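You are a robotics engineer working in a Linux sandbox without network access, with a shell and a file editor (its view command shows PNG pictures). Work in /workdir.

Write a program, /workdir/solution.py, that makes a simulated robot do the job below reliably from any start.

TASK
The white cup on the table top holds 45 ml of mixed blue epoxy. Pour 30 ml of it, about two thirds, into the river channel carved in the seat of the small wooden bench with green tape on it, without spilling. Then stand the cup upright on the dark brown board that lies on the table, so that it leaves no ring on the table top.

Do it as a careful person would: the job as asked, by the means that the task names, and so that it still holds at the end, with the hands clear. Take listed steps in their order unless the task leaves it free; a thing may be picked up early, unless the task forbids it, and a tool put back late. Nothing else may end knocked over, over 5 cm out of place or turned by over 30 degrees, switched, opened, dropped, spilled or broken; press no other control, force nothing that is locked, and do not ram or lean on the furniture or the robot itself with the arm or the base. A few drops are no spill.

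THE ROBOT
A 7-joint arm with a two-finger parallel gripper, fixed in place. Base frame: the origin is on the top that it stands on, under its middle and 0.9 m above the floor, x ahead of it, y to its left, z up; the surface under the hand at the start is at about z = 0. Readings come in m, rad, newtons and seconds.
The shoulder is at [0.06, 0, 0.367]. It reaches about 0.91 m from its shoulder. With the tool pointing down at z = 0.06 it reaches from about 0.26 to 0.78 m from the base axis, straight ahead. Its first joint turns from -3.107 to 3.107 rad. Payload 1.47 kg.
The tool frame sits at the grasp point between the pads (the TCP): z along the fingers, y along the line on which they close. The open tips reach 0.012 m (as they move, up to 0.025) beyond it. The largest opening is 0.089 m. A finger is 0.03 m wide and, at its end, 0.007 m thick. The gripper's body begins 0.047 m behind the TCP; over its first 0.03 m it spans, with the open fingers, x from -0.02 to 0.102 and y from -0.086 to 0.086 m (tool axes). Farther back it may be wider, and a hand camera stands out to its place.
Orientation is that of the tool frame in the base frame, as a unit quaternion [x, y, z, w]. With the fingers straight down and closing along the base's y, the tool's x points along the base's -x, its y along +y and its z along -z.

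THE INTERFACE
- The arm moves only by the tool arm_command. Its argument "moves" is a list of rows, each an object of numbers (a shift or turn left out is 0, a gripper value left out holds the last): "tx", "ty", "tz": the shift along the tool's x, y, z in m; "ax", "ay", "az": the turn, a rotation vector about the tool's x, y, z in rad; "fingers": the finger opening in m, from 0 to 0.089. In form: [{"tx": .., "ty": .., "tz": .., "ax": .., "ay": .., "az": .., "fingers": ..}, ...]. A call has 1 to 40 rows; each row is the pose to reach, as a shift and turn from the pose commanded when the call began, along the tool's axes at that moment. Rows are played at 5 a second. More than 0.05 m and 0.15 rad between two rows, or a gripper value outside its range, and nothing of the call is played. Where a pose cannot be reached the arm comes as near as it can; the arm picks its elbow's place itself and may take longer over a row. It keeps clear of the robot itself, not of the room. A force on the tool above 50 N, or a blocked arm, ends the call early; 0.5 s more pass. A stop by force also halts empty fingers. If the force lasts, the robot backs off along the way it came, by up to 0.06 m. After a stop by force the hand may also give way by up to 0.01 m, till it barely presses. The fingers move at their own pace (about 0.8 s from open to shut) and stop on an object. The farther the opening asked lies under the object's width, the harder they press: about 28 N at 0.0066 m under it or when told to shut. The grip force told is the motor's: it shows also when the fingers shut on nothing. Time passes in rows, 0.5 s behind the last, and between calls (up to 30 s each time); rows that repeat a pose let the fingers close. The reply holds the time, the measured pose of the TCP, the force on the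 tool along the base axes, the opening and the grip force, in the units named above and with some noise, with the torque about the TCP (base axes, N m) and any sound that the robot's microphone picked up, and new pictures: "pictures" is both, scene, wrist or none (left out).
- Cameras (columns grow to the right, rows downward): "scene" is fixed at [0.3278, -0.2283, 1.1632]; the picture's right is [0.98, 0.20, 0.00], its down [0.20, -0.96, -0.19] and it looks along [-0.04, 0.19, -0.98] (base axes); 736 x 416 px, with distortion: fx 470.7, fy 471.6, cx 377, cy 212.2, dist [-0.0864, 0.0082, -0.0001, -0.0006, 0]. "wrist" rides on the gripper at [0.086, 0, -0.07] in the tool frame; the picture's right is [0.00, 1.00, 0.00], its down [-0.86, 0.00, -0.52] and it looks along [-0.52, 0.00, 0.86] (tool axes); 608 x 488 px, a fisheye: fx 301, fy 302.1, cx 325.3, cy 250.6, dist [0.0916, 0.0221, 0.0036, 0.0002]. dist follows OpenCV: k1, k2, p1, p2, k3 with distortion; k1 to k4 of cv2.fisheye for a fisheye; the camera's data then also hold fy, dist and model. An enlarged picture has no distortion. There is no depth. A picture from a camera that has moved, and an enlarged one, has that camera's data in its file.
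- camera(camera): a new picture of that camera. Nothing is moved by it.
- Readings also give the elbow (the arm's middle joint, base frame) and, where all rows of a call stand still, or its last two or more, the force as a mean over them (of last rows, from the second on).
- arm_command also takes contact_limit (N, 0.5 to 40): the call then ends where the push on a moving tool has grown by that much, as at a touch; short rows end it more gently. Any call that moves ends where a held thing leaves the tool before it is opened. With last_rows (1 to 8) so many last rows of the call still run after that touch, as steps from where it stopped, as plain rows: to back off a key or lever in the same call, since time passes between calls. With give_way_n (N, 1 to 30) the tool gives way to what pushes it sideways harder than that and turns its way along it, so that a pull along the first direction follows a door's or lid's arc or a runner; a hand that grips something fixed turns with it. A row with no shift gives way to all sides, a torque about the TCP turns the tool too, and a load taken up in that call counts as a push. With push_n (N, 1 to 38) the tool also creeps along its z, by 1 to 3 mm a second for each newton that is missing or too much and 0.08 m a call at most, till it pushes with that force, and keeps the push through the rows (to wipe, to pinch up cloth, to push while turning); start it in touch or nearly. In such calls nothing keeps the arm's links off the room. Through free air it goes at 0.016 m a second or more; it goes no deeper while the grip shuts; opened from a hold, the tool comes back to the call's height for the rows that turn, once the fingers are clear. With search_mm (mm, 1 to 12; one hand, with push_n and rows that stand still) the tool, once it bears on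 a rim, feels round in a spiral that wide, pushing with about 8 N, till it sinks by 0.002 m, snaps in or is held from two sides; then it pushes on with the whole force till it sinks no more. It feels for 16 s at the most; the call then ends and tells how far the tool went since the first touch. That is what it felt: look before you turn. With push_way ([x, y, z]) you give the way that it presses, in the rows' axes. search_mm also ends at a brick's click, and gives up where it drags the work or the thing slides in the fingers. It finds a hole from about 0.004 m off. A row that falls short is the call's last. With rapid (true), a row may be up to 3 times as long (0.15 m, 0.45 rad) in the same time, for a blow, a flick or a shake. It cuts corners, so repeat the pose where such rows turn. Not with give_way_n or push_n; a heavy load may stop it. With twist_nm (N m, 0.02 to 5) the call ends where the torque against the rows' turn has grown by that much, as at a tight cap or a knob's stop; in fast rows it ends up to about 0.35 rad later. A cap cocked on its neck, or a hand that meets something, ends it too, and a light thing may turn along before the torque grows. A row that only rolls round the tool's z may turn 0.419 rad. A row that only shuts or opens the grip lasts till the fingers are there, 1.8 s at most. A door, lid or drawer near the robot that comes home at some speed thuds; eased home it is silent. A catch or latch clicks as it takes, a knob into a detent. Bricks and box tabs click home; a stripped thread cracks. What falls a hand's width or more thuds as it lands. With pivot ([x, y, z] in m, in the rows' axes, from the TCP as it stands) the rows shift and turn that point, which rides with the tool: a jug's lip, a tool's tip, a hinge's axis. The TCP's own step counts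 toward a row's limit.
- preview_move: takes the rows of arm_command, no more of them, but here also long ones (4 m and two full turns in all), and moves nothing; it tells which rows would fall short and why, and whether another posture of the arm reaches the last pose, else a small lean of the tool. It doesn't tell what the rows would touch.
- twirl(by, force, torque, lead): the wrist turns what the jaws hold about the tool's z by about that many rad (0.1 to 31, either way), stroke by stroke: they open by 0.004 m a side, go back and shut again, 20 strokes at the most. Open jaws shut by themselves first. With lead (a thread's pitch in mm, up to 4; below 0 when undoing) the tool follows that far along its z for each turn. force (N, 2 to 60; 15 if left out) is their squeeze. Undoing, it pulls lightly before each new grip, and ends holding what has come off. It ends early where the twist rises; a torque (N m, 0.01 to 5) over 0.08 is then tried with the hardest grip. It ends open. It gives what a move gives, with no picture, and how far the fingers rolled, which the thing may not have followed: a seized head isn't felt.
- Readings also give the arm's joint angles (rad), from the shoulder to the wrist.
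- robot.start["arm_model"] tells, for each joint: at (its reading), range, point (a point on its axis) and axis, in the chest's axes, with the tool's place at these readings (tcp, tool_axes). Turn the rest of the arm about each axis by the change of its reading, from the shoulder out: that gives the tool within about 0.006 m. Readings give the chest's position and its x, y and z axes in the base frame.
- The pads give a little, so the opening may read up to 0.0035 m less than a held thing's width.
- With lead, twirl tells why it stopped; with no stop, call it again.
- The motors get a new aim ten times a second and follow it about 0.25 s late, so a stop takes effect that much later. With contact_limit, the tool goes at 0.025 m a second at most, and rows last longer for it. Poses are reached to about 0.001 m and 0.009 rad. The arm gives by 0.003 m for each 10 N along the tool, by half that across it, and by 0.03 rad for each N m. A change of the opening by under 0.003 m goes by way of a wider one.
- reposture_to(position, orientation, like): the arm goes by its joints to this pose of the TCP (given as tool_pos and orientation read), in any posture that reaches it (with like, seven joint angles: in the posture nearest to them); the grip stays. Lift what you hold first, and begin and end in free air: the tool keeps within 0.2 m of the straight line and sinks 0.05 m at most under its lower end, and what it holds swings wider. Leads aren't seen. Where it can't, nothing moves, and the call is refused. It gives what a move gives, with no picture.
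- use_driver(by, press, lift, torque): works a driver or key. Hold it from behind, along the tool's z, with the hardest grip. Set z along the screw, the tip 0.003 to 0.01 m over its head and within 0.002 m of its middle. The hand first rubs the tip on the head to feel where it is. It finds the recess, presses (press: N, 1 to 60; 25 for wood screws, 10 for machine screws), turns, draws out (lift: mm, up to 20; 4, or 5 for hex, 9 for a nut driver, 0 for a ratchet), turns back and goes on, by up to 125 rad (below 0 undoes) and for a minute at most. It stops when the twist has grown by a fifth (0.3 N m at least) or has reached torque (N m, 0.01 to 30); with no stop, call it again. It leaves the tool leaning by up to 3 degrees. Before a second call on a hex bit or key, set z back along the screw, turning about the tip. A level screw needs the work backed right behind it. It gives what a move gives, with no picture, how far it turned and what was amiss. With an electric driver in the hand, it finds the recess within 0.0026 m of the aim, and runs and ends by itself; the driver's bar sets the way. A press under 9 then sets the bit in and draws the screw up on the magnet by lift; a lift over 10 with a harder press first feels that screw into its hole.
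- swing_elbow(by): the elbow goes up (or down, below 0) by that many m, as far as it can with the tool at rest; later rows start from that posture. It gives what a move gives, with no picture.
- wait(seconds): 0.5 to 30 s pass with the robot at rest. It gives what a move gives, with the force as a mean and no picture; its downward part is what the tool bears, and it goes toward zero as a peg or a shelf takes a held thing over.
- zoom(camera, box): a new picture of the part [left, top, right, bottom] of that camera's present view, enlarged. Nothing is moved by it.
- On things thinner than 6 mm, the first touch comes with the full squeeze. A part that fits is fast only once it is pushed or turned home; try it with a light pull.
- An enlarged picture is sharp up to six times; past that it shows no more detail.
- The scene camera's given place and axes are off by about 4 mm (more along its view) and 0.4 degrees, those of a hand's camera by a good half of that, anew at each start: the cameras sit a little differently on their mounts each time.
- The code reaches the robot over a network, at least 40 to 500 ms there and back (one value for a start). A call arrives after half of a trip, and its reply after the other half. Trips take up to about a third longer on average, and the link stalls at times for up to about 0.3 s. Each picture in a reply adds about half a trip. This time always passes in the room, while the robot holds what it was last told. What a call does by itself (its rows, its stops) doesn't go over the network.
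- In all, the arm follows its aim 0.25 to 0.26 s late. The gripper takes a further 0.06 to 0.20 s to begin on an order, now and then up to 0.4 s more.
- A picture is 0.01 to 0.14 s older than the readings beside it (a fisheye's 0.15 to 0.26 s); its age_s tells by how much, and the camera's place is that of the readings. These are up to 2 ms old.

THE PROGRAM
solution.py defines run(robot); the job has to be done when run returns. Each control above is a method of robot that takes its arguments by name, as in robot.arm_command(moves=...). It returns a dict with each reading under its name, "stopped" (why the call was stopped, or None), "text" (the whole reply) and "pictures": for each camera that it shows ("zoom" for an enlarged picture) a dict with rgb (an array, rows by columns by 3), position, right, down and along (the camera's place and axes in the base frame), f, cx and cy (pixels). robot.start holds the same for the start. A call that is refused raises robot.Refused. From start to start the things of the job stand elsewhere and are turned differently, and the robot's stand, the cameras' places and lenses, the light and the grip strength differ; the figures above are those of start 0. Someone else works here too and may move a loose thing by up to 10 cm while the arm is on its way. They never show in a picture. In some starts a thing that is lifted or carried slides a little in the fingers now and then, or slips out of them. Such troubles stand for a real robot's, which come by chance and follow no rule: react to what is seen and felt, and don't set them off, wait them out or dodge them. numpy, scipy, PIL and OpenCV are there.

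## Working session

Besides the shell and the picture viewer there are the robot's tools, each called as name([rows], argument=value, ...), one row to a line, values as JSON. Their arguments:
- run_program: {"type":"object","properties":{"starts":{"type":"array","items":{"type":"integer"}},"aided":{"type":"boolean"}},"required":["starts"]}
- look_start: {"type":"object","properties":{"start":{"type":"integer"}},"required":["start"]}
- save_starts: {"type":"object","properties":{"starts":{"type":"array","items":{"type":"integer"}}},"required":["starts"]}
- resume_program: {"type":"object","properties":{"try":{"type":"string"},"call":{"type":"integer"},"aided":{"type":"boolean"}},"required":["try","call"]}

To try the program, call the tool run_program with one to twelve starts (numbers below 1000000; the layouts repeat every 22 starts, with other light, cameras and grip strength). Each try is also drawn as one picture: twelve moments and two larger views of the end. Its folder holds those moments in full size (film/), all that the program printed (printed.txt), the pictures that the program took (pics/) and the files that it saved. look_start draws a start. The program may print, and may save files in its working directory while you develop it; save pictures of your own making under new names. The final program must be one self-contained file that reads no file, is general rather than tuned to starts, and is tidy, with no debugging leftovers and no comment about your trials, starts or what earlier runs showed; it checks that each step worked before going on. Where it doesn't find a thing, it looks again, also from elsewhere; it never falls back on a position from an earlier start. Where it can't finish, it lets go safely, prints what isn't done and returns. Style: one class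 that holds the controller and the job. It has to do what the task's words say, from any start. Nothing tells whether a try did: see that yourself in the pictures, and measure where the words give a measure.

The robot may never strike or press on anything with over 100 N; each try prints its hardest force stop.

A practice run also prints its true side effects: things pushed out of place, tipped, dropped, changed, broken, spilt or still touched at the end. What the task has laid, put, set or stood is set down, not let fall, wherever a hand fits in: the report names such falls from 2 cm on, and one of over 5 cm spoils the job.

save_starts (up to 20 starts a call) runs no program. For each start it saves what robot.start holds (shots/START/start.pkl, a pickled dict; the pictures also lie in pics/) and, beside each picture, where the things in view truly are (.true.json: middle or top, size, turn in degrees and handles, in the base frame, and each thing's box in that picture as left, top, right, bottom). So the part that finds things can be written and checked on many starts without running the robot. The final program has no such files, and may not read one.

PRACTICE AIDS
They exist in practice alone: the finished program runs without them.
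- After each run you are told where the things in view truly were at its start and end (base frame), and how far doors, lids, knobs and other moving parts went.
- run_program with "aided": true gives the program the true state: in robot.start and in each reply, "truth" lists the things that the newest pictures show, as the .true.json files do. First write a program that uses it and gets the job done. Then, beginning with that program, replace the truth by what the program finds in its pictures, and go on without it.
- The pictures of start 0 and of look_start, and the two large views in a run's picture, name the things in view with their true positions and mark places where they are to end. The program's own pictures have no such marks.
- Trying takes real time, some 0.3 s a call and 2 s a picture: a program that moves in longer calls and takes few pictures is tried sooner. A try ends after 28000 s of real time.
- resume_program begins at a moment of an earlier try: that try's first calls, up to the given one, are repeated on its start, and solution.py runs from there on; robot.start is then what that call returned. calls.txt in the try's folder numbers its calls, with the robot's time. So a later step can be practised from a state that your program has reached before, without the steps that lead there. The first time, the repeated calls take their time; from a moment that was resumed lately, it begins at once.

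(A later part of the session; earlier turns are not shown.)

```bash
cd /workdir && cat shots/0/pics/000_scene.true.json | head -c 3000; echo; for s in 0 6 12; do echo == $s; grep -n "arm_command\|wait" runs/016_start$s/log.txt | cut -c1-200 | head -34; done
```

```text
{"time_s": 0.0, "things": [{"name": "mixing cup", "centre": [0.636, 0.121, 0.047], "size": [0.088, 0.086, 0.095], "yaw": 14.0, "tilt": 0, "foot_top_z": [0.0, 0.095], "box": [512, 169, 553, 206]}, {"name": "model bench", "centre": [0.336, -0.207, 0.1], "size": [0.296, 0.144, 0.2], "yaw": 95.0, "tilt": 0, "foot_top_z": [0.0, 0.2], "box": [339, 222, 426, 378]}, {"name": "walnut offcut", "centre": [0.325, 0.252, 0.01], "size": [0.073, 0.354, 0.019], "yaw": 3.0, "tilt": 0, "foot_top_z": [0.0, 0.019], "box": [390, 60, 434, 192]}, {"name": "long tape strip", "centre": [0.385, -0.142, 0.178], "size": [0.181, 0.054, 0.037], "yaw": 95.0, "tilt": 90, "foot_top_z": [0.151, 0.205], "box": [405, 227, 427, 312]}]}
== 0
3:6 20.7 arm_command gap 0.0888 f 0.1 pos [0.6483, 0.0387, 0.1183] F [0.1, -0.4, 0.3] [([0.636, 0.121, 0.047], 0)]
4:9 26.0 arm_command gap 0.0888 f 0.0 pos [0.6409, 0.104, 0.0649] F [0.0, -0.6, -0.5] [([0.636, 0.121, 0.047], 0)]
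5:12 28.2 arm_command gap 0.0888 f 0.1 pos [0.6401, 0.1045, 0.0661] F [0.0, 0.3, -0.6] [([0.636, 0.121, 0.047], 0)]
6:13 30.2 arm_command gap 0.0745 f 9.6 pos [0.6406, 0.1037, 0.0666] F [-0.9, 0.2, 3.6] [([0.637, 0.122, 0.047], 0)]
7:16 33.0 arm_command gap 0.0745 f 8.1 pos [0.6409, 0.1039, 0.0866] F [-0.9, 0.4, -1.1] [([0.637, 0.122, 0.067], 0)]
8:17 35.8 arm_command gap 0.0738 f 6.8 pos [0.6386, 0.1055, 0.3222] F [-0.1, -0.6, -0.2] [([0.635, 0.124, 0.302], 1)]
9:18 37.4 wait gap 0.0738 f 5.9 pos [0.639, 0.1054, 0.3224] F [0.5, 0.8, -1.0] [([0.635, 0.123, 0.302], 1)]
10:23 48.4 arm_command gap 0.0732 f 4.6 pos [0.3334, -0.2821, 0.321] F [0.1, -0.6, -1.3] [([0.332, -0.262, 0.303], 3)]
11:28 54.9 arm_command gap 0.0732 f 5.4 pos [0.3341, -0.2861, 0.3018] F [0.1, 1.0, -0.5] [([0.334, -0.283, 0.275], 45)]
12:30 57.9 arm_command gap 0.0732 f 5.2 pos [0.3314, -0.2738, 0.291] F [0.2, -0.5, -1.1] [([0.331, -0.28, 0.264], 64)]
13:31 63.3 arm_command gap 0.0732 f 5.2 pos [0.3332, -0.2671, 0.2855] F [0.2, 0.0, -0.6] [([0.333, -0.276, 0.26], 71)]
14:32 68.7 arm_command gap 0.0732 f 4.7 pos [0.3316, -0.2625, 0.2818] F [-0.1, -0.6, -0.5] [([0.332, -0.274, 0.257], 76)]
15:33 77.3 wait gap 0.0732 f 5.3 pos [0.3316, -0.2625, 0.2818] F [0.0, -0.3, -0.1] [([0.332, -0.274, 0.257], 76)]
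16:34 80.0 arm_command gap 0.0732 f 5.4 pos [0.332, -0.2791, 0.2947] F [-0.3, -0.5, 0.2] [([0.332, -0.281, 0.267], 55)]
17:35 82.1 wait gap 0.0732 f 5.2 pos [0.3319, -0.2791, 0.2946] F [0.0, 1.0, -0.3] [([0.332, -0.281, 0.267], 55)]
18:36 86.5 arm_command gap 0.0718 f 0.1 pos [0.3331, -0.2817, 0.3197] F [-0.2, -0.3, 0.2] [([0.357, -0.259, 0.243], 33)]
19:37 87.5 wait gap 0.0718 f 0.0 pos [0.333, -0.2817, 0.3197] F [0.3, 0.5, -0.2] [([0.356, -0.259, 0.244], 32)]
20:38 89.5 arm_command gap 0.0886 f 0.0 pos [0.333, -0.2817, 0.3197] F [0.2, 0.7, 0.7] [([0.356, -0.259, 0.244], 32)]
21:39 92.3 arm_command gap 0.0886 f 0.0 pos [0.3327, -0.3363, 0.3711] F [-0.6, -0.5, 0.7] [([0.356, -0.259, 0.244], 32)]
22:40 93.7 arm_command gap 0.0886 f 0.0 pos [0.3326, -0.3363, 0.3714] F [-0.3, 0.0, -0.6] [([0.356, -0.259, 0.244], 32)]
23:43 99.6 wait gap 0.0886 f 0.1 pos [0.3326, -0.3364, 0.3714] F [0.3, -0.6, -0.5] [([0.356, -0.259, 0.244], 32)]
24:44 101.2 arm_command gap 0.0886 f 0.0 pos [0.3326, -0.3364, 0.3714] F [-0.3, -0.2, 0.2] [([0.356, -0.259, 0.244], 32)]
25:45 102.5 arm_command gap 0.0886 f 0.0 pos [0.3326, -0.3364, 0.3714] F [-1.0, -0.4, 1.1] [([0.356, -0.259, 0.244], 32)]
26:48 108.7 wait gap 0.0886 f 0.0 pos [0.3326, -0.3364, 0.3714] F [0.9, 0.7, 0.5] [([0.356, -0.259, 0.244], 32)]
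27:49 110.3 arm_command gap 0.0886 f 0.0 pos [0.3326, -0.3363, 0.3714] F [-0.3, 0.3, 0.3] [([0.356, -0.259, 0.244], 32)]
28:50 111.7 arm_command gap 0.0886 f 0.1 pos [0.3326, -0.3363, 0.3714] F [0.7, 0.1, -0.1] [([0.356, -0.259, 0.244], 32)]
29:53 118.0 wait gap 0.0886 f 0.1 pos [0.3326, -0.3363, 0.3714] F [-0.9, -0.4, 0.4] [([0.356, -0.259, 0.244], 32)]
30:54 119.5 arm_command gap 0.0886 f 0.1 pos [0.3326, -0.3364, 0.3714] F [0.0, 0.0, -0.3] [([0.356, -0.259, 0.244], 32)]
31:55 120.9 arm_command gap 0.0886 f 0.1 pos [0.3326, -0.3364, 0.3714] F [0.2, 0.0, 0.5] [([0.356, -0.259, 0.244], 32)]
32:58 127.0 wait gap 0.0886 f 0.0 pos [0.3326, -0.3363, 0.3714] F [0.2, 0.6, 0.4] [([0.356, -0.259, 0.244], 32)]
33:59 128.6 arm_command gap 0.0886 f 0.0 pos [0.3326, -0.3364, 0.3714] F [0.1, -0.3, -0.6] [([0.356, -0.259, 0.244], 32)]
34:60 129.9 arm_command gap 0.0886 f 0.1 pos [0.3326, -0.3364, 0.3714] F [0.2, -0.4, -0.7] [([0.356, -0.259, 0.244], 32)]
35:63 136.5 wait gap 0.0886 f 0.1 pos [0.3326, -0.3363, 0.3714] F [0.4, 0.7, 1.1] [([0.356, -0.259, 0.244], 32)]
36:64 138.1 arm_command gap 0.0886 f 0.1 pos [0.3326, -0.3364, 0.3714] F [0.2, 0.2, 0.3] [([0.356, -0.259, 0.244], 32)]
== 6
3:6 19.8 arm_command gap 0.0886 f 0.0 pos [0.5208, -0.0327, 0.1069] F [0.2, -0.7, -0.6] [([0.48, 0.026, 0.047], 0)]
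4:9 24.9 arm_command gap 0.0886 f 0.1 pos [0.4884, 0.0121, 0.063] F [0.0, -1.0, -0.9] [([0.48, 0.026, 0.047], 0)]
5:12 27.6 arm_command gap 0.0886 f 0.1 pos [0.4864, 0.0162, 0.0647] F [1.2, 1.0, 0.3] [([0.48, 0.026, 0.047], 0)]
6:13 30.3 arm_command gap 0.0748 f 7.3 pos [0.4873, 0.0162, 0.0656] F [0.8, -0.9, 3.2] [([0.48, 0.027, 0.047], 0)]
7:16 33.5 arm_command gap 0.0748 f 7.2 pos [0.4858, 0.0191, 0.0897] F [-0.9, 0.7, -1.5] [([0.478, 0.029, 0.071], 2)]
8:17 36.3 arm_command gap 0.0733 f 3.4 pos [0.486, 0.0199, 0.305] F [-0.7, -0.4, -1.5] [([0.476, 0.033, 0.288], 8)]
9:18 37.5 wait gap 0.0733 f 3.5 pos [0.4855, 0.0199, 0.3043] F [0.5, 0.4, 0.2] [([0.476, 0.033, 0.287], 8)]
10:19 39.1 arm_command gap 0.0733 f 3.8 pos [0.485, 0.0199, 0.3254] F [1.2, -0.2, 0.2] [([0.475, 0.034, 0.309], 8)]
11:22 46.1 arm_command gap 0.0733 f 4.0 pos [0.5533, 0.3882, 0.329] F [-0.3, -0.9, -0.7] [([0.544, 0.402, 0.312], 8)]
12:27 53.1 arm_command gap 0.0733 f 3.8 pos [0.5581, 0.3804, 0.3025] F [0.8, 0.5, 0.2] [([0.556, 0.383, 0.279], 46)]
13:29 56.2 arm_command gap 0.0728 f 3.2 pos [0.5483, 0.3864, 0.2941] F [-0.6, -0.9, -0.2] [([0.547, 0.387, 0.265], 52)]
14:30 57.9 arm_command gap 0.0864 f 0.1 pos [0.5497, 0.3875, 0.2951] F [-0.3, 0.3, 0.8] [([0.526, 0.429, 0.235], 81)]
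15:31 59.0 wait gap 0.0723 f 0.1 pos [0.5496, 0.3872, 0.2944] F [0.1, -0.7, 1.3] [([0.526, 0.429, 0.235], 81)]
16:32 61.1 arm_command gap 0.0889 f 0.0 pos [0.5496, 0.3872, 0.2945] F [0.0, 0.4, -0.1] [([0.526, 0.429, 0.235], 81)]
17:33 63.9 arm_command gap 0.0889 f 0.1 pos [0.5452, 0.3965, 0.369] F [0.1, 0.1, 0.1] [([0.526, 0.429, 0.235], 81)]
18:34 65.4 arm_command gap 0.0889 f 0.1 pos [0.5453, 0.3964, 0.3691] F [0.3, 0.1, 0.2] [([0.526, 0.429, 0.235], 81)]
19:37 70.9 arm_command gap 0.0889 f 0.1 pos [0.4973, 0.4492, 0.3695] F [0.0, 0.5, 0.1] [([0.526, 0.429, 0.235], 81)]
20:40 76.7 arm_command gap 0.0889 f 0.0 pos [0.686, 0.0003, 0.3673] F [0.0, -0.3, 0.0] [([0.526, 0.429, 0.235], 81)]
21:43 82.4 arm_command gap 0.0889 f 0.1 pos [0.496, -0.4506, 0.3698] F [-0.2, 0.3, -0.1] [([0.526, 0.429, 0.235], 81)]
22:46 87.7 arm_command gap 0.0889 f 0.1 pos [0.1054, -0.6262, 0.3675] F [-1.2, -0.1, 0.4] [([0.526, 0.429, 0.235], 81)]
23:49 95.8 arm_command gap 0.0889 f 0.0 pos [0.6793, 0.0044, 0.3672] F [0.8, 0.3, 0.2] [([0.526, 0.429, 0.235], 81)]
24:50 102.4 arm_command gap 0.0889 f 0.1 pos [0.1025, 0.6227, 0.3706] F [0.0, 0.3, 0.1] [([0.526, 0.429, 0.235], 81)]
25:53 105.0 wait gap 0.0889 f 0.0 pos [0.1022, 0.6227, 0.371] F [1.0, -0.3, 0.3] [([0.526, 0.429, 0.235], 81)]
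26:54 106.7 arm_command gap 0.0889 f 0.1 pos [0.1022, 0.6228, 0.371] F [-0.2, 0.6, 0.4] [([0.526, 0.429, 0.235], 81)]
27:55 108.1 arm_command gap 0.0889 f 0.0 pos [0.1022, 0.6228, 0.371] F [0.2, -0.1, -0.6] [([0.526, 0.429, 0.235], 81)]
== 12
3:6 18.4 arm_command gap 0.0888 f 0.0 pos [0.3642, -0.4558, 0.118] F [0.0, 0.1, -0.1] [([0.3, -0.468, 0.047], 0)]
4:9 23.8 arm_command gap 0.0888 f 0.1 pos [0.3161, -0.4642, 0.0654] F [0.7, 0.7, 0.1] [([0.3, -0.468, 0.047], 0)]
5:12 26.6 arm_command gap 0.0888 f 0.1 pos [0.3164, -0.4642, 0.0655] F [-0.2, -0.5, 0.0] [([0.3, -0.468, 0.047], 0)]
6:13 28.8 arm_command gap 0.0746 f 7.9 pos [0.3173, -0.4647, 0.067] F [0.0, 1.1, 3.9] [([0.299, -0.468, 0.047], 0)]
7:16 31.9 arm_command gap 0.074 f 6.2 pos [0.3169, -0.4643, 0.0823] F [0.3, 0.1, -1.5] [([0.299, -0.468, 0.063], 0)]
8:17 34.8 arm_command gap 0.074 f 6.3 pos [0.3158, -0.4653, 0.3205] F [-0.2, 0.5, -0.9] [([0.298, -0.469, 0.301], 0)]
9:18 36.5 wait gap 0.074 f 6.8 pos [0.3158, -0.4651, 0.3202] F [-1.6, 0.5, -0.6] [([0.298, -0.469, 0.3], 0)]
10:23 45.5 arm_command gap 0.074 f 6.5 pos [0.6074, -0.5786, 0.3202] F [0.9, -1.1, -0.5] [([0.606, -0.597, 0.3], 1)]
11:28 52.9 arm_command gap 0.074 f 6.5 pos [0.6094, -0.5751, 0.2956] F [0.6, -0.3, -0.4] [([0.621, -0.581, 0.272], 45)]
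12:30 56.3 arm_command gap 0.074 f 6.4 pos [0.6006, -0.5765, 0.2826] F [-0.5, -0.4, -0.9] [([0.618, -0.577, 0.262], 64)]
13:31 62.1 arm_command gap 0.074 f 6.6 pos [0.598, -0.578, 0.2792] F [-0.1, -0.1, -0.2] [([0.617, -0.578, 0.26], 70)]
14:32 67.8 arm_command gap 0.074 f 6.4 pos [0.594, -0.5817, 0.2728] F [0.2, 0.7, -0.6] [([0.614, -0.58, 0.255], 76)]
15:33 76.6 wait gap 0.074 f 6.4 pos [0.5938, -0.5819, 0.2731] F [-0.1, 0.4, 0.8] [([0.614, -0.58, 0.255], 76)]
16:34 79.5 arm_command gap 0.074 f 6.7 pos [0.6053, -0.5717, 0.2887] F [-0.2, -0.2, -0.5] [([0.62, -0.575, 0.266], 55)]
17:35 81.8 wait gap 0.074 f 6.9 pos [0.6052, -0.5719, 0.2888] F [-0.3, -0.1, -0.4] [([0.62, -0.575, 0.267], 55)]
18:36 85.5 arm_command gap 0.074 f 6.4 pos [0.6029, -0.573, 0.3191] F [-0.3, -0.8, -1.2] [([0.602, -0.591, 0.299], 0)]
19:37 88.7 wait gap 0.074 f 5.7 pos [0.6027, -0.5732, 0.3191] F [0.8, -0.5, -0.1] [([0.602, -0.591, 0.299], 0)]
20:40 93.2 arm_command gap 0.0735 f 5.0 pos [0.607, -0.5698, 0.2961] F [-0.5, -0.2, -1.2] [([0.619, -0.577, 0.272], 46)]
21:42 97.2 arm_command gap 0.0735 f 4.7 pos [0.5968, -0.5795, 0.2761] F [0.0, -0.2, -0.3] [([0.617, -0.579, 0.256], 74)]
22:43 101.8 arm_command gap 0.0735 f 4.7 pos [0.5941, -0.5824, 0.2718] F [0.7, 0.0, 0.1] [([0.615, -0.581, 0.253], 78)]
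23:44 110.5 wait gap 0.0735 f 5.0 pos [0.5942, -0.5823, 0.2718] F [0.1, 0.0, -0.4] [([0.615, -0.581, 0.253], 78)]
24:45 113.4 arm_command gap 0.0735 f 5.1 pos [0.6046, -0.5721, 0.2887] F [0.2, 0.0, -1.1] [([0.619, -0.577, 0.265], 56)]
25:46 115.6 wait gap 0.0735 f 4.9 pos [0.6046, -0.5722, 0.2887] F [-0.8, 0.2, -0.6] [([0.619, -0.577, 0.265], 56)]
26:47 119.4 arm_command gap 0.0735 f 4.6 pos [0.6044, -0.573, 0.3186] F [0.3, 0.2, 0.1] [([0.603, -0.593, 0.299], 1)]
27:48 122.6 wait gap 0.0735 f 4.8 pos [0.6045, -0.5729, 0.319] F [0.2, -0.5, -0.8] [([0.603, -0.593, 0.299], 1)]
28:51 127.0 arm_command gap 0.0735 f 4.7 pos [0.6057, -0.5677, 0.2969] F [-0.8, 0.2, 0.0] [([0.618, -0.576, 0.272], 45)]
29:53 130.9 arm_command gap 0.0735 f 4.9 pos [0.5956, -0.5794, 0.278] F [0.5, -0.4, -0.2] [([0.615, -0.58, 0.258], 73)]
30:54 136.4 arm_command gap 0.0735 f 5.1 pos [0.5911, -0.5821, 0.272] F [-0.4, 0.0, -0.6] [([0.612, -0.581, 0.253], 79)]
31:55 145.1 wait gap 0.0735 f 5.0 pos [0.591, -0.5822, 0.2719] F [-0.5, 0.3, -0.2] [([0.612, -0.581, 0.253], 79)]
32:56 146.8 arm_command gap 0.0711 f 0.0 pos [0.5962, -0.5787, 0.2779] F [0.9, 0.4, 0.0] [([0.615, -0.595, 0.235], 80)]
33:57 148.1 wait gap 0.0711 f 0.2 pos [0.5947, -0.5803, 0.2769] F [0.2, -0.2, -0.1] [([0.615, -0.595, 0.235], 80)]
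34:58 150.2 arm_command gap 0.089 f 0.0 pos [0.5947, -0.5803, 0.2769] F [0.2, -0.1, 0.0] [([0.61, -0.591, 0.235], 81)]
35:59 153.2 arm_command gap 0.089 f 0.1 pos [0.5402, -0.5795, 0.3287] F [-1.2, 0.3, 0.6] [([0.611, -0.592, 0.235], 81)]
36:60 154.7 arm_command gap 0.089 f 0.1 pos [0.5408, -0.5796, 0.3551] F [-0.4, -0.2, 0.3] [([0.613, -0.593, 0.235], 81)]
```

```bash
cd /workdir && for r in 015_start0 015_start5 015_start18 016_start1 016_start2 016_start3 016_start4 016_start7 016_start8 016_start9 016_start10 016_start11; do echo "=== $r"; grep -E "\] (gauge|tilt|over|above)" runs/$r/printed.txt | sed -E 's/ bench .*//; s/hold \[[^]]*\]//; s/dq \[[^]]*\]//' | cut -c1-150 | head -17; done
```

```text
=== 015_start0
[  3   14.8] above total 2.16 cost 1.19 pitch 45 facing 102  | gap 0.0888 f 0.0 | cup [-0.4 -1.3  0. ]
[ 11   27.4] gauge 47.25 bias 0.00  up [ 0.702 -0.008 -0.712] | gap 0.0888 f 0.0 | held [ 1.1 -1.9 -1.1] tilt 0.4/0
[ 15   31.6] gauge 46.24 bias 0.00  up [ 0.702  0.    -0.712] | gap 0.0745 f 9.1 | held [ 1.  -2.1 -0.9] tilt 0.3/0
[ 20   38.8] gauge 48.12 bias 1.24  up [ 0.721  0.017 -0.692] | gap 0.0734 f 7.3 | held [ 1.4 -1.5 -0.8] tilt 2.0/3
[ 22   38.8] look_round ('bench',) lost set() off [-0.2  0.4 -0.4] | gap 0.0734 f 7.3 | held [ 1.4 -1.5 -0.8] tilt 2.0/3
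[ 25   49.4] look_round ('bench',) lost set() off [-0.2  0.4 -0.4] | gap 0.0732 f 4.7 | held [-0.7 -2.6 -1.8] tilt 0.4/2
[ 25   49.4] over cost 0.82 share 0.62 side 0  | gap 0.0732 f 4.7 | held [-0.7 -2.6 -1.8] tilt 0.4/2
[ 27   49.4] gauge 47.77 bias 1.24  up [ 0.731  0.018 -0.682] | gap 0.0732 f 4.7 | held [ 0.4 -1.8 -1.2] tilt 0.9/2
[ 29   57.6] aim True | gap 0.0732 f 5.4 | held [-0.  -2.  -0.3] tilt 44.8/46
[ 32   71.3] tilt 76.0 | gap 0.0732 f 4.6 | held [ 0.4 -2.2  1.7] tilt 76.3/77
[ 39   91.5] gauge 17.69 bias 1.24  up [ 0.73   0.017 -0.684] | gap 0.0732 f 4.9 | held [ 0.3 -1.9 -1.9] tilt 0.5/0
[ 41   95.5] aim True | gap 0.0728 f 4.5 | held [-1.1 -4.9  0.6] tilt 45.1/46
[ 43  102.7] tilt 76.9 | gap 0.0728 f 4.1 | held [-0.4 -3.8  3. ] tilt 76.7/78
[ 50  123.0] gauge 16.99 bias 1.24  up [ 0.732 -0.002 -0.681] | gap 0.0728 f 4.9 | held [-0.  -2.1 -1.1] tilt 0.9/1
[ 52  123.0] look_round ('board',) lost set() off [-0.2  0.4 -0.4] | gap 0.0728 f 4.9 | held [-0.  -2.1 -1.1] tilt 0.9/1
[ 55  131.5] look_round ('board',) lost set() off [-0.2  0.4 -0.4] | gap 0.0724 f 2.9 | held [ 3.7  1.2 -3.1] tilt 0.1/4
[ 58  136.5] gauge 17.85 bias 1.24  up [ 0.76  -0.031 -0.649] | gap 0.0724 f 3.4 | held [ 0.7 -0.8 -1.1] tilt 2.9/4
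=== 015_start5
[  3   15.9] above total 1.27 cost 0.31 pitch 45 facing 43  | gap 0.0891 f 0.1 | cup [ 0.9 -3.4  0. ]
[ 11   28.8] gauge 47.41 bias 0.00  up [ 0.707  0.001 -0.707] | gap 0.0891 f 0.1 | held [-1.5 -2.4  4.1] tilt 0.3/0
[ 15   34.1] gauge 46.65 bias 0.00  up [ 0.704 -0.001 -0.71 ] | gap 0.0751 f 7.8 | held [-1.4 -2.6  4. ] tilt 0.2/0
[ 20   42.5] gauge 46.33 bias 1.65  up [ 0.706 -0.001 -0.708] | gap 0.0746 f 6.5 | held [-1.6 -2.1  3.8] tilt 0.3/0
[ 22   42.5] look_round ('bench',) lost set() off [-3.9 -4.1 -4.6] | gap 0.0746 f 6.5 | held [-1.6 -2.1  3.8] tilt 0.3/0
[ 25   52.4] look_round ('bench',) lost set() off [-3.9 -4.1 -4.6] | gap 0.0746 f 6.2 | held [-0.  -2.4  4.4] tilt 0.3/0
[ 25   52.4] over cost 0.76 share 0.44 side 0  | gap 0.0746 f 6.2 | held [-0.  -2.4  4.4] tilt 0.3/0
[ 27   52.4] gauge 47.26 bias 1.65  up [ 0.706 -0.001 -0.708] | gap 0.0746 f 6.2 | held [-0.5 -2.   4.3] tilt 0.4/0
[ 29   60.5] aim True | gap 0.0746 f 6.4 | held [-0.   1.   4.6] tilt 44.6/45
[ 32   75.5] tilt 76.0 | gap 0.0746 f 6.2 | held [-0.3  2.7  3.1] tilt 75.8/76
[ 39   97.0] gauge 23.13 bias 1.65  up [ 0.703 -0.001 -0.712] | gap 0.0746 f 6.4 | held [-0.4 -2.1  4. ] tilt 0.5/0
[ 41  102.0] aim True | gap 0.0746 f 6.1 | held [-0.2  2.3  4.6] tilt 45.1/45
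[ 43  112.1] tilt 77.8 | gap 0.0746 f 6.2 | held [-0.3  3.   3.5] tilt 77.8/78
[ 50  133.6] gauge 14.88 bias 1.65  up [ 0.699 -0.002 -0.715] | gap 0.0746 f 6.8 | held [-0.3 -1.9  3.4] tilt 0.3/0
[ 52  133.6] look_round ('board',) lost set() off [-3.9 -4.1 -4.6] | gap 0.0746 f 6.8 | held [-0.3 -1.9  3.4] tilt 0.3/0
[ 55  142.4] look_round ('board',) lost set() off [-3.9 -4.1 -4.6] | gap 0.0746 f 6.5 | held [-2.4 -1.3  4.3] tilt 0.0/0
[ 58  147.4] gauge 14.26 bias 1.65  up [ 0.701 -0.    -0.713] | gap 0.0746 f 5.9 | held [-2.1 -1.4  4.3] tilt 0.2/0
=== 015_start18
[  3   12.7] above total 2.34 cost 0.35 pitch 37 facing 44  | gap 0.0888 f 0.0 | cup [ 9.4 -9.5  0. ]
[ 11   24.2] gauge 46.82 bias 0.00  up [ 0.786  0.014 -0.618] | gap 0.0888 f 0.0 | held [0.9 0.4 1.9] tilt 1.5/0
[ 15   28.4] gauge 46.94 bias 0.00  up [ 0.786  0.005 -0.618] | gap 0.0749 f 7.9 | held [0.4 1.  1.6] tilt 1.0/0
[ 20   35.6] gauge 47.61 bias 1.94  up [ 0.787  0.004 -0.616] | gap 0.0745 f 6.9 | held [0.9 0.5 1.9] tilt 0.2/1
[ 22   35.6] look_round ('bench',) lost set() off [-1.6 -1.2 -1. ] | gap 0.0745 f 6.9 | held [0.9 0.5 1.9] tilt 0.2/1
[ 25   42.7] look_round ('bench',) lost set() off [-1.6 -1.2 -1. ] | gap 0.0745 f 6.6 | held [-0.  -0.2  0.7] tilt 0.1/1
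[ 25   42.7] over cost 0.88 share 0.36 side 22  | gap 0.0745 f 6.6 | held [-0.  -0.2  0.7] tilt 0.1/1
[ 27   42.7] gauge 47.80 bias 1.94  up [ 0.787  0.003 -0.617] | gap 0.0745 f 6.6 | held [0.4 1.  2.5] tilt 0.1/1
[ 29   49.0] aim True | gap 0.0745 f 6.3 | held [1.5 2.  1.2] tilt 45.1/46
[ 32   63.2] tilt 76.0 | gap 0.0745 f 6.1 | held [ 1.1  2.5 -0.3] tilt 75.8/77
[ 39   83.6] gauge 19.02 bias 1.94  up [ 0.787  0.005 -0.617] | gap 0.0745 f 6.4 | held [1.1 0.7 1.9] tilt 0.6/0
[ 41   87.7] aim True | gap 0.0745 f 5.9 | held [ 1.8  1.3 -0.1] tilt 45.3/46
[ 43   95.0] tilt 76.6 | gap 0.0745 f 6.4 | held [ 1.7  1.1 -0.9] tilt 76.7/77
[ 50  115.2] gauge 15.26 bias 1.94  up [ 0.787  0.005 -0.617] | gap 0.0745 f 6.7 | held [0.6 1.2 1.5] tilt 0.2/1
[ 52  115.2] look_round ('board',) lost set() off [-1.6 -1.2 -1. ] | gap 0.0745 f 6.7 | held [0.6 1.2 1.5] tilt 0.2/1
[ 55  122.0] look_round ('board',) lost set() off [-1.6 -1.2 -1. ] | gap 0.0745 f 6.2 | held [ 0.8 -1.2  1.9] tilt 0.2/0
[ 58  126.3] gauge 14.93 bias 1.94  up [ 0.788  0.004 -0.616] | gap 0.0745 f 6.3 | held [ 1.1 -1.2  2.3] tilt 0.4/1
=== 016_start1
[  3   17.6] above total 2.33 cost 1.05 pitch 28 facing -143  | gap 0.0888 f 0.1 | cup [ 0.2 -5.1  0. ]
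[ 11   29.4] gauge 47.38 bias 0.00  up [ 0.87  -0.006 -0.492] | gap 0.0888 f 0.1 | held [2.7 1.8 1. ] tilt 1.6/0
[ 15   34.0] gauge 46.92 bias 0.00  up [ 0.866 -0.    -0.5  ] | gap 0.0745 f 5.9 | held [2.8 1.8 1.2] tilt 1.7/0
[ 20   41.2] gauge 48.04 bias 1.92  up [ 0.869 -0.    -0.495] | gap 0.0741 f 5.3 | held [2.4 2.1 0.8] tilt 0.5/2
[ 22   41.2] look_round ('bench',) lost set() off [ 0.2  0.1 -0.1] | gap 0.0741 f 5.3 | held [2.4 2.1 0.8] tilt 0.5/2
[ 25   50.2] look_round ('bench',) lost set() off [ 0.2  0.1 -0.1] | gap 0.0741 f 5.4 | held [2.5 2.1 1. ] tilt 0.2/2
[ 25   50.2] over cost 0.77 share 0.52 side 0  | gap 0.0741 f 5.4 | held [2.5 2.1 1. ] tilt 0.2/2
[ 27   50.2] gauge 48.10 bias 1.92  up [ 0.868 -0.001 -0.497] | gap 0.0741 f 5.4 | held [2.3 2.6 0.7] tilt 0.1/2
[ 29   58.3] aim True | gap 0.0741 f 5.4 | held [1.4 2.2 3.6] tilt 44.9/46
[ 32   72.2] tilt 76.0 | gap 0.0741 f 5.0 | held [-0.4  0.4  4.1] tilt 75.9/77
[ 39   92.8] gauge 18.86 bias 1.92  up [ 0.867 -0.002 -0.499] | gap 0.0741 f 5.0 | held [2.7 2.5 0.6] tilt 0.3/1
[ 41   96.7] aim True | gap 0.0741 f 5.5 | held [0.8 2.1 3.3] tilt 44.8/46
[ 43  103.8] tilt 76.5 | gap 0.0741 f 5.8 | held [-0.2  0.2  3.6] tilt 76.3/78
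[ 50  124.2] gauge 17.93 bias 1.92  up [ 0.865 -0.002 -0.501] | gap 0.0741 f 4.7 | held [2.3 2.7 1. ] tilt 0.1/1
[ 52  128.0] aim True | gap 0.0741 f 5.0 | held [0.7 1.  3.1] tilt 44.7/46
[ 54  135.2] tilt 76.5 | gap 0.0741 f 5.1 | held [-0.2 -0.4  3.4] tilt 76.4/78
[ 61  155.6] gauge 18.76 bias 1.92  up [ 0.864 -0.004 -0.504] | gap 0.0741 f 5.3 | held [1.7 3.3 1. ] tilt 0.3/1
=== 016_start2
[  3   14.5] above total 1.34 cost 0.33 pitch 45 facing 57  | gap 0.0891 f 0.1 | cup [-0.5 -3.5  0. ]
[ 11   25.4] gauge 47.27 bias 0.00  up [ 0.713 -0.019 -0.701] | gap 0.0891 f 0.0 | held [0.9 2.  0.7] tilt 0.9/0
[ 15   29.6] gauge 46.56 bias 0.00  up [ 0.707  0.    -0.708] | gap 0.0745 f 9.5 | held [0.8 1.5 1.1] tilt 0.1/0
[ 20   36.6] gauge 46.42 bias 1.56  up [ 0.707  0.003 -0.707] | gap 0.0745 f 6.2 | held [0.8 1.7 1.1] tilt 0.2/0
[ 22   36.6] look_round ('bench',) lost set() off [-4.1 -4.8 -5. ] | gap 0.0745 f 6.2 | held [0.8 1.7 1.1] tilt 0.2/0
[ 25   45.6] look_round ('bench',) lost set() off [-4.1 -4.8 -5. ] | gap 0.0745 f 6.0 | held [1.  1.1 0.7] tilt 0.3/0
[ 25   45.6] over cost 0.80 share 0.44 side 22  | gap 0.0745 f 6.0 | held [1.  1.1 0.7] tilt 0.3/0
[ 27   45.6] gauge 47.18 bias 1.56  up [ 0.707  0.004 -0.707] | gap 0.0745 f 6.0 | held [1.2 1.5 0.5] tilt 0.3/0
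[ 29   53.5] aim True | gap 0.0745 f 6.6 | held [ 0.5  2.1 -0.6] tilt 44.6/45
[ 32   67.2] tilt 76.0 | gap 0.0745 f 6.6 | held [ 0.3  1.1 -1.4] tilt 76.0/76
[ 39   87.4] gauge 23.65 bias 1.56  up [ 0.702  0.002 -0.712] | gap 0.0745 f 6.6 | held [0.8 1.8 1. ] tilt 0.3/0
[ 41   91.2] aim True | gap 0.0745 f 7.0 | held [ 0.6  1.4 -0.5] tilt 44.6/45
[ 43  100.6] tilt 78.2 | gap 0.0745 f 6.8 | held [ 1.2  0.7 -1.6] tilt 78.1/78
[ 50  121.0] gauge 16.82 bias 1.56  up [ 0.702  0.001 -0.712] | gap 0.0745 f 6.7 | held [0.6 1.2 0.5] tilt 0.3/0
[ 52  121.0] look_round ('board',) lost set() off [-4.1 -4.8 -5. ] | gap 0.0745 f 6.7 | held [0.6 1.2 0.5] tilt 0.3/0
[ 55  128.2] look_round ('board',) lost set() off [-4.1 -4.8 -5. ] | gap 0.0745 f 6.1 | held [1.2 0.1 0.2] tilt 0.1/0
[ 58  132.3] gauge 16.92 bias 1.56  up [ 0.703  0.001 -0.711] | gap 0.0745 f 6.0 | held [ 1.5 -0.2  1.1] tilt 0.1/0
=== 016_start3
[  3   13.2] above total 1.14 cost 0.28 pitch 45 facing -141  | gap 0.0889 f 0.0 | cup [ 2.9 -2.9  0. ]
[ 11   24.4] gauge 43.81 bias 0.00  up [ 0.703 -0.007 -0.711] | gap 0.0889 f 0.0 | held [-1.1 -1.4 -2.8] tilt 0.3/0
[ 15   29.1] gauge 43.23 bias 0.00  up [ 0.706 -0.003 -0.708] | gap 0.0745 f 9.6 | held [-1.4 -1.1 -2.5] tilt 0.2/0
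[ 20   36.8] gauge 45.45 bias -1.77  up [ 0.712 -0.005 -0.702] | gap 0.0745 f 8.6 | held [-0.9 -1.4 -2.5] tilt 0.5/0
[ 22   36.8] look_round ('bench',) lost set() off [-0.4 -0.6 -0.5] | gap 0.0745 f 8.6 | held [-0.9 -1.4 -2.5] tilt 0.5/0
[ 25   46.7] look_round ('bench',) lost set() off [-0.4 -0.6 -0.5] | gap 0.0745 f 8.8 | held [ 1.  -1.6 -3.2] tilt 0.1/0
[ 25   46.7] over cost 0.77 share 0.52 side 0  | gap 0.0745 f 8.8 | held [ 1.  -1.6 -3.2] tilt 0.1/0
[ 27   46.7] gauge 45.35 bias -1.77  up [ 0.709 -0.004 -0.705] | gap 0.0745 f 8.8 | held [ 0.9 -2.6 -3. ] tilt 0.1/0
[ 29   55.3] aim True | gap 0.0745 f 8.8 | held [ 0.6 -0.2 -3.5] tilt 44.8/45
[ 32   69.5] tilt 76.0 | gap 0.0745 f 8.9 | held [ 0.4  2.1 -2.8] tilt 75.9/76
[ 39   90.3] gauge 22.26 bias -1.77  up [ 0.705 -0.003 -0.709] | gap 0.0745 f 8.6 | held [ 0.7 -2.8 -2.9] tilt 0.4/0
[ 41   94.6] aim True | gap 0.0745 f 8.5 | held [ 0.1  0.3 -4.4] tilt 45.0/45
[ 43  105.1] tilt 78.6 | gap 0.0745 f 8.8 | held [-0.2  2.1 -3.2] tilt 78.2/78
[ 50  126.1] gauge 14.41 bias -1.77  up [ 0.702 -0.004 -0.712] | gap 0.0745 f 9.0 | held [ 0.5 -2.6 -2.4] tilt 0.4/0
[ 52  130.3] aim True | gap 0.0745 f 8.5 | held [ 0.9  0.5 -3.2] tilt 44.7/45
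[ 54  139.3] tilt 78.5 | gap 0.0745 f 8.6 | held [ 0.7  2.5 -2.5] tilt 78.5/78
[ 61  160.3] gauge 13.62 bias -1.77  up [ 0.703 -0.004 -0.711] | gap 0.0745 f 8.6 | held [-0.1 -3.  -2.8] tilt 0.1/0
=== 016_start4
[  3   12.6] above total 2.09 cost 0.29 pitch 45 facing -74  | gap 0.0886 f 0.0 | cup [ 3.4 -1.   0. ]
[ 11   25.5] gauge 46.42 bias 0.00  up [ 0.712  0.001 -0.703] | gap 0.0886 f 0.0 | held [ 0.6 -0.3 -2. ] tilt 0.2/0
[ 15   31.1] gauge 44.93 bias 0.00  up [ 0.707  0.001 -0.708] | gap 0.0744 f 7.1 | held [ 0.5  0.1 -1.6] tilt 0.3/0
[ 20   39.1] gauge 46.12 bias -0.07  up [ 0.705 -0.001 -0.709] | gap 0.0747 f 6.4 | held [ 0.2 -0.7 -1.6] tilt 0.1/0
[ 22   39.1] look_round ('bench',) lost set() off [-2.9 -4.1 -4.6] | gap 0.0747 f 6.4 | held [ 0.2 -0.7 -1.6] tilt 0.1/0
[ 25   46.5] look_round ('bench',) lost set() off [-2.9 -4.1 -4.6] | gap 0.0747 f 6.0 | held [ 1.2  0.7 -2.5] tilt 0.3/0
[ 25   46.5] over cost 1.36 share 0.36 side -66  | gap 0.0747 f 6.0 | held [ 1.2  0.7 -2.5] tilt 0.3/0
[ 27   46.5] gauge 46.42 bias -0.07  up [ 0.707  0.    -0.707] | gap 0.0747 f 6.0 | held [ 1.8 -0.5 -1.9] tilt 0.2/0
[ 29   53.9] aim True | gap 0.0747 f 5.5 | held [ 1.6 -1.6 -2.3] tilt 45.0/45
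[ 32   68.3] tilt 76.0 | gap 0.0747 f 6.5 | held [ 1.5  0.8 -1.4] tilt 76.2/76
[ 39   89.3] gauge 22.30 bias -0.07  up [ 0.704 -0.001 -0.71 ] | gap 0.0747 f 5.7 | held [ 0.9 -1.  -1.9] tilt 0.5/1
[ 41   93.8] aim True | gap 0.0747 f 6.0 | held [ 0.9  0.5 -2. ] tilt 45.3/45
[ 43  104.3] tilt 78.7 | gap 0.0747 f 6.2 | held [ 0.7  1.5 -1.3] tilt 78.2/78
[ 50  125.5] gauge 15.55 bias -0.07  up [ 0.704 -0.002 -0.71 ] | gap 0.0747 f 6.1 | held [ 1.3 -0.4 -2.2] tilt 0.2/0
[ 52  125.5] look_round ('board',) lost set() off [-2.9 -4.1 -4.6] | gap 0.0747 f 6.1 | held [ 1.3 -0.4 -2.2] tilt 0.2/0
[ 55  132.1] look_round ('board',) lost set() off [-2.9 -4.1 -4.6] | gap 0.0747 f 5.9 | held [ 1.8 -0.  -1.8] tilt 0.2/0
[ 58  136.6] gauge 15.93 bias -0.07  up [ 0.704 -0.002 -0.71 ] | gap 0.0747 f 6.3 | held [ 1.3 -0.7 -2. ] tilt 0.2/0
=== 016_start7
[  3   17.6] above total 1.33 cost 0.33 pitch 45 facing -59  | gap 0.0887 f 0.2 | cup [5.2 0.2 0. ]
[ 11   30.8] gauge 44.66 bias 0.00  up [ 0.701 -0.002 -0.713] | gap 0.0887 f 0.1 | held [-0.2  0.5  0.1] tilt 0.5/0
[ 15   36.9] gauge 43.82 bias 0.00  up [ 0.707 -0.008 -0.707] | gap 0.0758 f 8.0 | held [-0.4 -0.2  0.2] tilt 0.5/0
[ 20   46.3] gauge 46.13 bias -1.18  up [ 0.713 -0.006 -0.701] | gap 0.075 f 7.3 | held [-0.3  0.8 -0.1] tilt 0.6/0
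[ 22   46.3] look_round ('bench',) lost set() off [0.1 0.1 0.5] | gap 0.075 f 7.3 | held [-0.3  0.8 -0.1] tilt 0.6/0
[ 25   58.0] look_round ('bench',) lost set() off [0.1 0.1 0.5] | gap 0.075 f 7.0 | held [ 0.5 -0.5 -0.3] tilt 0.2/0
[ 25   58.0] over cost 0.85 share 0.44 side 0  | gap 0.075 f 7.0 | held [ 0.5 -0.5 -0.3] tilt 0.2/0
[ 27   58.0] gauge 46.30 bias -1.18  up [ 0.716 -0.007 -0.698] | gap 0.075 f 7.0 | held [ 1.2  0.4 -0.4] tilt 0.1/0
[ 29   68.4] aim True | gap 0.075 f 6.3 | held [1.5 0.6 0.8] tilt 45.2/45
[ 32   83.9] tilt 76.0 | gap 0.075 f 7.0 | held [ 0.8 -0.6  1.1] tilt 75.7/75
[ 39  106.0] gauge 23.22 bias -1.18  up [ 0.708 -0.007 -0.706] | gap 0.075 f 6.8 | held [ 0.6  0.5 -0.6] tilt 0.7/1
[ 41  111.3] aim True | gap 0.075 f 6.7 | held [0.7 0.3 0.2] tilt 44.9/45
[ 43  122.3] tilt 78.1 | gap 0.075 f 6.8 | held [0.2 0.  0.5] tilt 77.7/78
[ 50  144.6] gauge 15.30 bias -1.18  up [ 0.706 -0.008 -0.708] | gap 0.075 f 6.3 | held [ 1.2  0.6 -0.8] tilt 0.2/1
[ 52  149.8] aim True | gap 0.075 f 6.8 | held [0.9 0.2 0.7] tilt 45.2/45
[ 54  159.3] tilt 78.1 | gap 0.075 f 6.8 | held [1.  0.6 0.7] tilt 78.0/78
[ 61  181.8] gauge 16.50 bias -1.18  up [ 0.703 -0.008 -0.711] | gap 0.075 f 6.8 | held [1.  1.3 0.2] tilt 0.5/1
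=== 016_start8
[  3   14.0] above total 1.51 cost 0.32 pitch 45 facing 68  | gap 0.0887 f 0.2 | cup [ 5.8 -4.1  0. ]
[ 11   26.0] gauge 45.23 bias 0.00  up [ 0.698 -0.006 -0.716] | gap 0.0887 f 0.1 | held [-0.4 -2.1  2.1] tilt 0.8/0
[ 15   30.9] gauge 45.32 bias 0.00  up [ 0.705 -0.005 -0.709] | gap 0.0752 f 8.5 | held [-0.3 -2.5  2.2] tilt 0.4/0
[ 20   38.4] gauge 47.92 bias 0.32  up [ 0.734  0.002 -0.679] | gap 0.0743 f 5.4 | held [ 0.  -2.5  1.7] tilt 2.5/3
[ 22   38.4] look_round ('bench',) lost set() off [-1.1 -2.5 -2.8] | gap 0.0743 f 5.4 | held [ 0.  -2.5  1.7] tilt 2.5/3
[ 25   45.5] look_round ('bench',) lost set() off [-1.1 -2.5 -2.8] | gap 0.0743 f 6.6 | held [-0.2 -3.3  1.5] tilt 0.1/1
[ 25   45.5] over cost 0.99 share 0.72 side 22  | gap 0.0743 f 6.6 | held [-0.2 -3.3  1.5] tilt 0.1/1
[ 27   45.5] gauge 47.35 bias 0.32  up [ 0.735  0.003 -0.678] | gap 0.0743 f 6.6 | held [-0.1 -1.9  2.1] tilt 0.1/1
[ 29   52.7] aim True | gap 0.0743 f 6.2 | held [-0.3 -0.4  3.5] tilt 45.1/45
[ 32   67.0] tilt 76.0 | gap 0.074 f 4.9 | held [-0.8 -1.5  4.5] tilt 75.7/73
[ 39   87.9] gauge 33.29 bias 0.32  up [ 0.71   0.044 -0.702] | gap 0.074 f 5.2 | held [-0.2 -2.8  1.8] tilt 3.2/4
[ 41   92.5] aim True | gap 0.074 f 5.0 | held [-0.1 -0.6  2.7] tilt 45.0/45
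[ 43  104.4] tilt 77.9 | gap 0.074 f 5.2 | held [-0.1  1.5  2.4] tilt 77.5/77
[ 50  125.2] gauge 20.96 bias 0.32  up [ 0.709  0.046 -0.703] | gap 0.074 f 4.8 | held [-0.8 -2.8  2. ] tilt 0.1/0
[ 52  129.6] aim True | gap 0.074 f 4.9 | held [-0.9 -0.8  2.7] tilt 45.1/45
[ 54  140.5] tilt 79.6 | gap 0.074 f 5.1 | held [-0.5  1.2  2.5] tilt 79.6/79
[ 61  161.6] gauge 15.53 bias 0.32  up [ 0.709  0.044 -0.704] | gap 0.074 f 4.8 | held [-0.7 -2.7  2.4] tilt 0.1/0
=== 016_start9
[  3   13.3] above total 1.59 cost 0.51 pitch 45 facing -35  | gap 0.089 f 0.0 | cup [ -3.5 -14.    0. ]
[ 11   24.1] gauge 46.70 bias 0.00  up [ 0.713  0.014 -0.701] | gap 0.089 f 0.1 | held [-0.6  0.3  0.4] tilt 1.4/0
[ 15   28.9] gauge 45.70 bias 0.00  up [ 0.712  0.008 -0.702] | gap 0.074 f 6.6 | held [-0.7  0.4  0.5] tilt 0.2/0
[ 20   36.0] gauge 46.86 bias 0.70  up [ 0.712  0.005 -0.702] | gap 0.074 f 5.8 | held [-0.5  0.5  0.3] tilt 0.5/1
[ 22   36.0] look_round ('bench',) lost set() off [-0.2  1.1  1.5] | gap 0.074 f 5.8 | held [-0.5  0.5  0.3] tilt 0.5/1
[ 25   43.3] look_round ('bench',) lost set() off [-0.2  1.1  1.5] | gap 0.074 f 6.1 | held [-0.2 -0.   0.3] tilt 0.1/0
[ 25   43.3] over cost 0.82 share 0.44 side -22  | gap 0.074 f 6.1 | held [-0.2 -0.   0.3] tilt 0.1/0
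[ 27   43.3] gauge 46.48 bias 0.70  up [ 0.711  0.005 -0.703] | gap 0.074 f 6.1 | held [-0.6  0.5 -0.1] tilt 0.1/0
[ 29   49.5] aim True | gap 0.074 f 5.8 | held [-0.4  0.6  1. ] tilt 45.0/45
[ 32   63.2] tilt 76.0 | gap 0.074 f 5.6 | held [-0.6  0.1  0.7] tilt 75.9/76
[ 39   83.5] gauge 22.84 bias 0.70  up [ 0.709  0.005 -0.705] | gap 0.074 f 5.4 | held [-0.8 -0.1 -0.1] tilt 0.1/0
[ 41   87.2] aim True | gap 0.074 f 5.8 | held [-0.4  0.7 -0.1] tilt 45.1/45
[ 43   97.1] tilt 78.3 | gap 0.074 f 6.1 | held [-0.6  0.1  0.6] tilt 78.1/78
[ 50  117.5] gauge 15.92 bias 0.70  up [ 0.706  0.006 -0.708] | gap 0.074 f 5.5 | held [-0.5  0.7 -0.2] tilt 0.1/0
[ 52  117.5] look_round ('board',) lost set() off [-0.2  1.1  1.5] | gap 0.074 f 5.5 | held [-0.5  0.7 -0.2] tilt 0.1/0
[ 55  124.4] look_round ('board',) lost set() off [-0.2  1.1  1.5] | gap 0.074 f 5.3 | held [-0.1  0.1 -0.1] tilt 0.1/0
[ 58  128.1] gauge 16.28 bias 0.70  up [ 0.709  0.005 -0.706] | gap 0.074 f 5.7 | held [-0.6  0.5  0.1] tilt 0.2/0
=== 016_start10
[  3   18.6] above total 1.37 cost 0.38 pitch 28 facing -87  | gap 0.0888 f 0.1 | cup [5.1 2.7 0. ]
[ 11   31.2] gauge 45.67 bias 0.00  up [ 0.865  0.003 -0.502] | gap 0.0888 f 0.0 | held [ 0.2 -0.2  0.3] tilt 2.1/0
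[ 15   36.5] gauge 45.16 bias 0.00  up [ 0.859 -0.001 -0.512] | gap 0.0746 f 7.0 | held [-0.   0.   0.4] tilt 2.5/0
[ 20   45.1] gauge 51.18 bias 0.16  up [ 0.891  0.01  -0.455] | gap 0.0734 f 4.8 | held [ 0.1  0.3 -0.1] tilt 3.7/5
[ 22   45.1] look_round ('bench',) lost set() off [ 0.8 -1.1 -0.9] | gap 0.0734 f 4.8 | held [ 0.1  0.3 -0.1] tilt 3.7/5
[ 25   59.3] recovered | gap 0.0729 f 2.8 | held [ 0.7  0.6 -5. ] tilt 0.2/6
[ 27   59.3] look_round ('bench',) lost set() off [ 0.8 -1.1 -0.9] | gap 0.0729 f 2.8 | held [ 0.7  0.6 -5. ] tilt 0.2/7
[ 30   67.2] look_round ('bench',) lost set() off [ 0.8 -1.1 -0.9] | gap 0.0729 f 2.4 | held [ 0.9 -0.  -4.8] tilt 0.1/7
[ 30   67.2] over cost 0.72 share 0.52 side 0  | gap 0.0729 f 2.4 | held [ 0.9 -0.  -4.8] tilt 0.1/7
[ 32   67.2] gauge 51.69 bias 0.16  up [ 0.926  0.011 -0.377] | gap 0.0729 f 2.4 | held [ 0.7  0.8 -0.6] tilt 4.8/7
[ 34   75.0] aim True | gap 0.0729 f 2.5 | held [1.2 1.2 0.2] tilt 45.2/47
[ 37   90.2] tilt 76.0 | gap 0.0729 f 2.6 | held [0.2 0.7 0.7] tilt 75.8/78
[ 44  111.7] gauge 15.59 bias 0.16  up [ 0.926  0.014 -0.378] | gap 0.0729 f 2.3 | held [ 1.4  1.  -0.4] tilt 0.3/2
[ 46  111.7] look_round ('board',) lost set() off [ 0.8 -1.1 -0.9] | gap 0.0729 f 2.3 | held [ 1.4  1.  -0.4] tilt 0.3/2
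[ 49  119.2] look_round ('board',) lost set() off [ 0.8 -1.1 -0.9] | gap 0.0729 f 2.6 | held [ 1.4  1.  -0.3] tilt 0.2/2
[ 52  124.1] gauge 15.03 bias 0.16  up [ 0.925  0.018 -0.38 ] | gap 0.0729 f 2.6 | held [ 1.3  1.5 -0.8] tilt 0.1/2
[ 54  130.3] recovered | gap 0.0729 f 2.8 | held [ 0.8  0.9 -0.7] tilt 0.1/2
=== 016_start11
[  3   15.4] above total 1.41 cost 0.34 pitch 45 facing 17  | gap 0.0889 f 0.0 | cup [ 1.9 -7.5  0. ]
[ 11   26.7] gauge 46.56 bias 0.00  up [ 0.704 -0.015 -0.711] | gap 0.0889 f 0.2 | held [-0.3 -0.3  0.3] tilt 0.8/0
[ 15   30.8] gauge 45.95 bias 0.00  up [ 0.703  0.001 -0.711] | gap 0.0745 f 6.3 | held [-0.5 -0.3  0.5] tilt 0.5/0
[ 20   37.8] gauge 47.40 bias 0.95  up [ 0.706  0.001 -0.708] | gap 0.0745 f 7.0 | held [-0.6 -0.7  0.3] tilt 0.4/1
[ 22   37.8] look_round ('bench',) lost set() off [2.8 2.5 2.5] | gap 0.0745 f 7.0 | held [-0.6 -0.7  0.3] tilt 0.4/1
[ 25   46.9] look_round ('bench',) lost set() off [2.8 2.5 2.5] | gap 0.0745 f 6.1 | held [ 0.1 -0.3  0.4] tilt 0.2/0
[ 25   46.9] over cost 0.78 share 0.44 side 0  | gap 0.0745 f 6.1 | held [ 0.1 -0.3  0.4] tilt 0.2/0
[ 27   46.9] gauge 46.98 bias 0.95  up [ 0.708  0.002 -0.707] | gap 0.0745 f 6.1 | held [-0.2 -0.6  0.4] tilt 0.1/0
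[ 29   53.3] aim True | gap 0.0745 f 6.2 | held [ 0.5 -0.6  0.8] tilt 45.3/45
[ 32   67.3] tilt 76.0 | gap 0.0745 f 6.5 | held [0.1 0.1 0.9] tilt 76.5/76
[ 39   87.3] gauge 18.93 bias 0.95  up [ 0.704  0.001 -0.71 ] | gap 0.0745 f 6.0 | held [-0.7 -0.1  0.4] tilt 0.2/0
[ 41   91.0] aim True | gap 0.0745 f 6.4 | held [ 0.2 -0.3  0.7] tilt 44.9/45
[ 43   98.9] tilt 77.3 | gap 0.0745 f 5.8 | held [ 0.1 -0.5  0.3] tilt 77.6/78
[ 50  119.1] gauge 16.08 bias 0.95  up [ 0.7    0.002 -0.714] | gap 0.0745 f 6.5 | held [-0.6 -0.2  0.8] tilt 0.4/0
[ 52  119.1] look_round ('board',) lost set() off [2.8 2.5 2.5] | gap 0.0745 f 6.5 | held [-0.6 -0.2  0.8] tilt 0.4/0
[ 55  125.4] look_round ('board',) lost set() off [2.8 2.5 2.5] | gap 0.0745 f 5.6 | held [-1.  -0.5  0.9] tilt 0.0/0
[ 58  129.1] gauge 16.37 bias 0.95  up [ 0.704  0.004 -0.71 ] | gap 0.0745 f 5.8 | held [-1.1 -1.5  0.7] tilt 0.3/0
```

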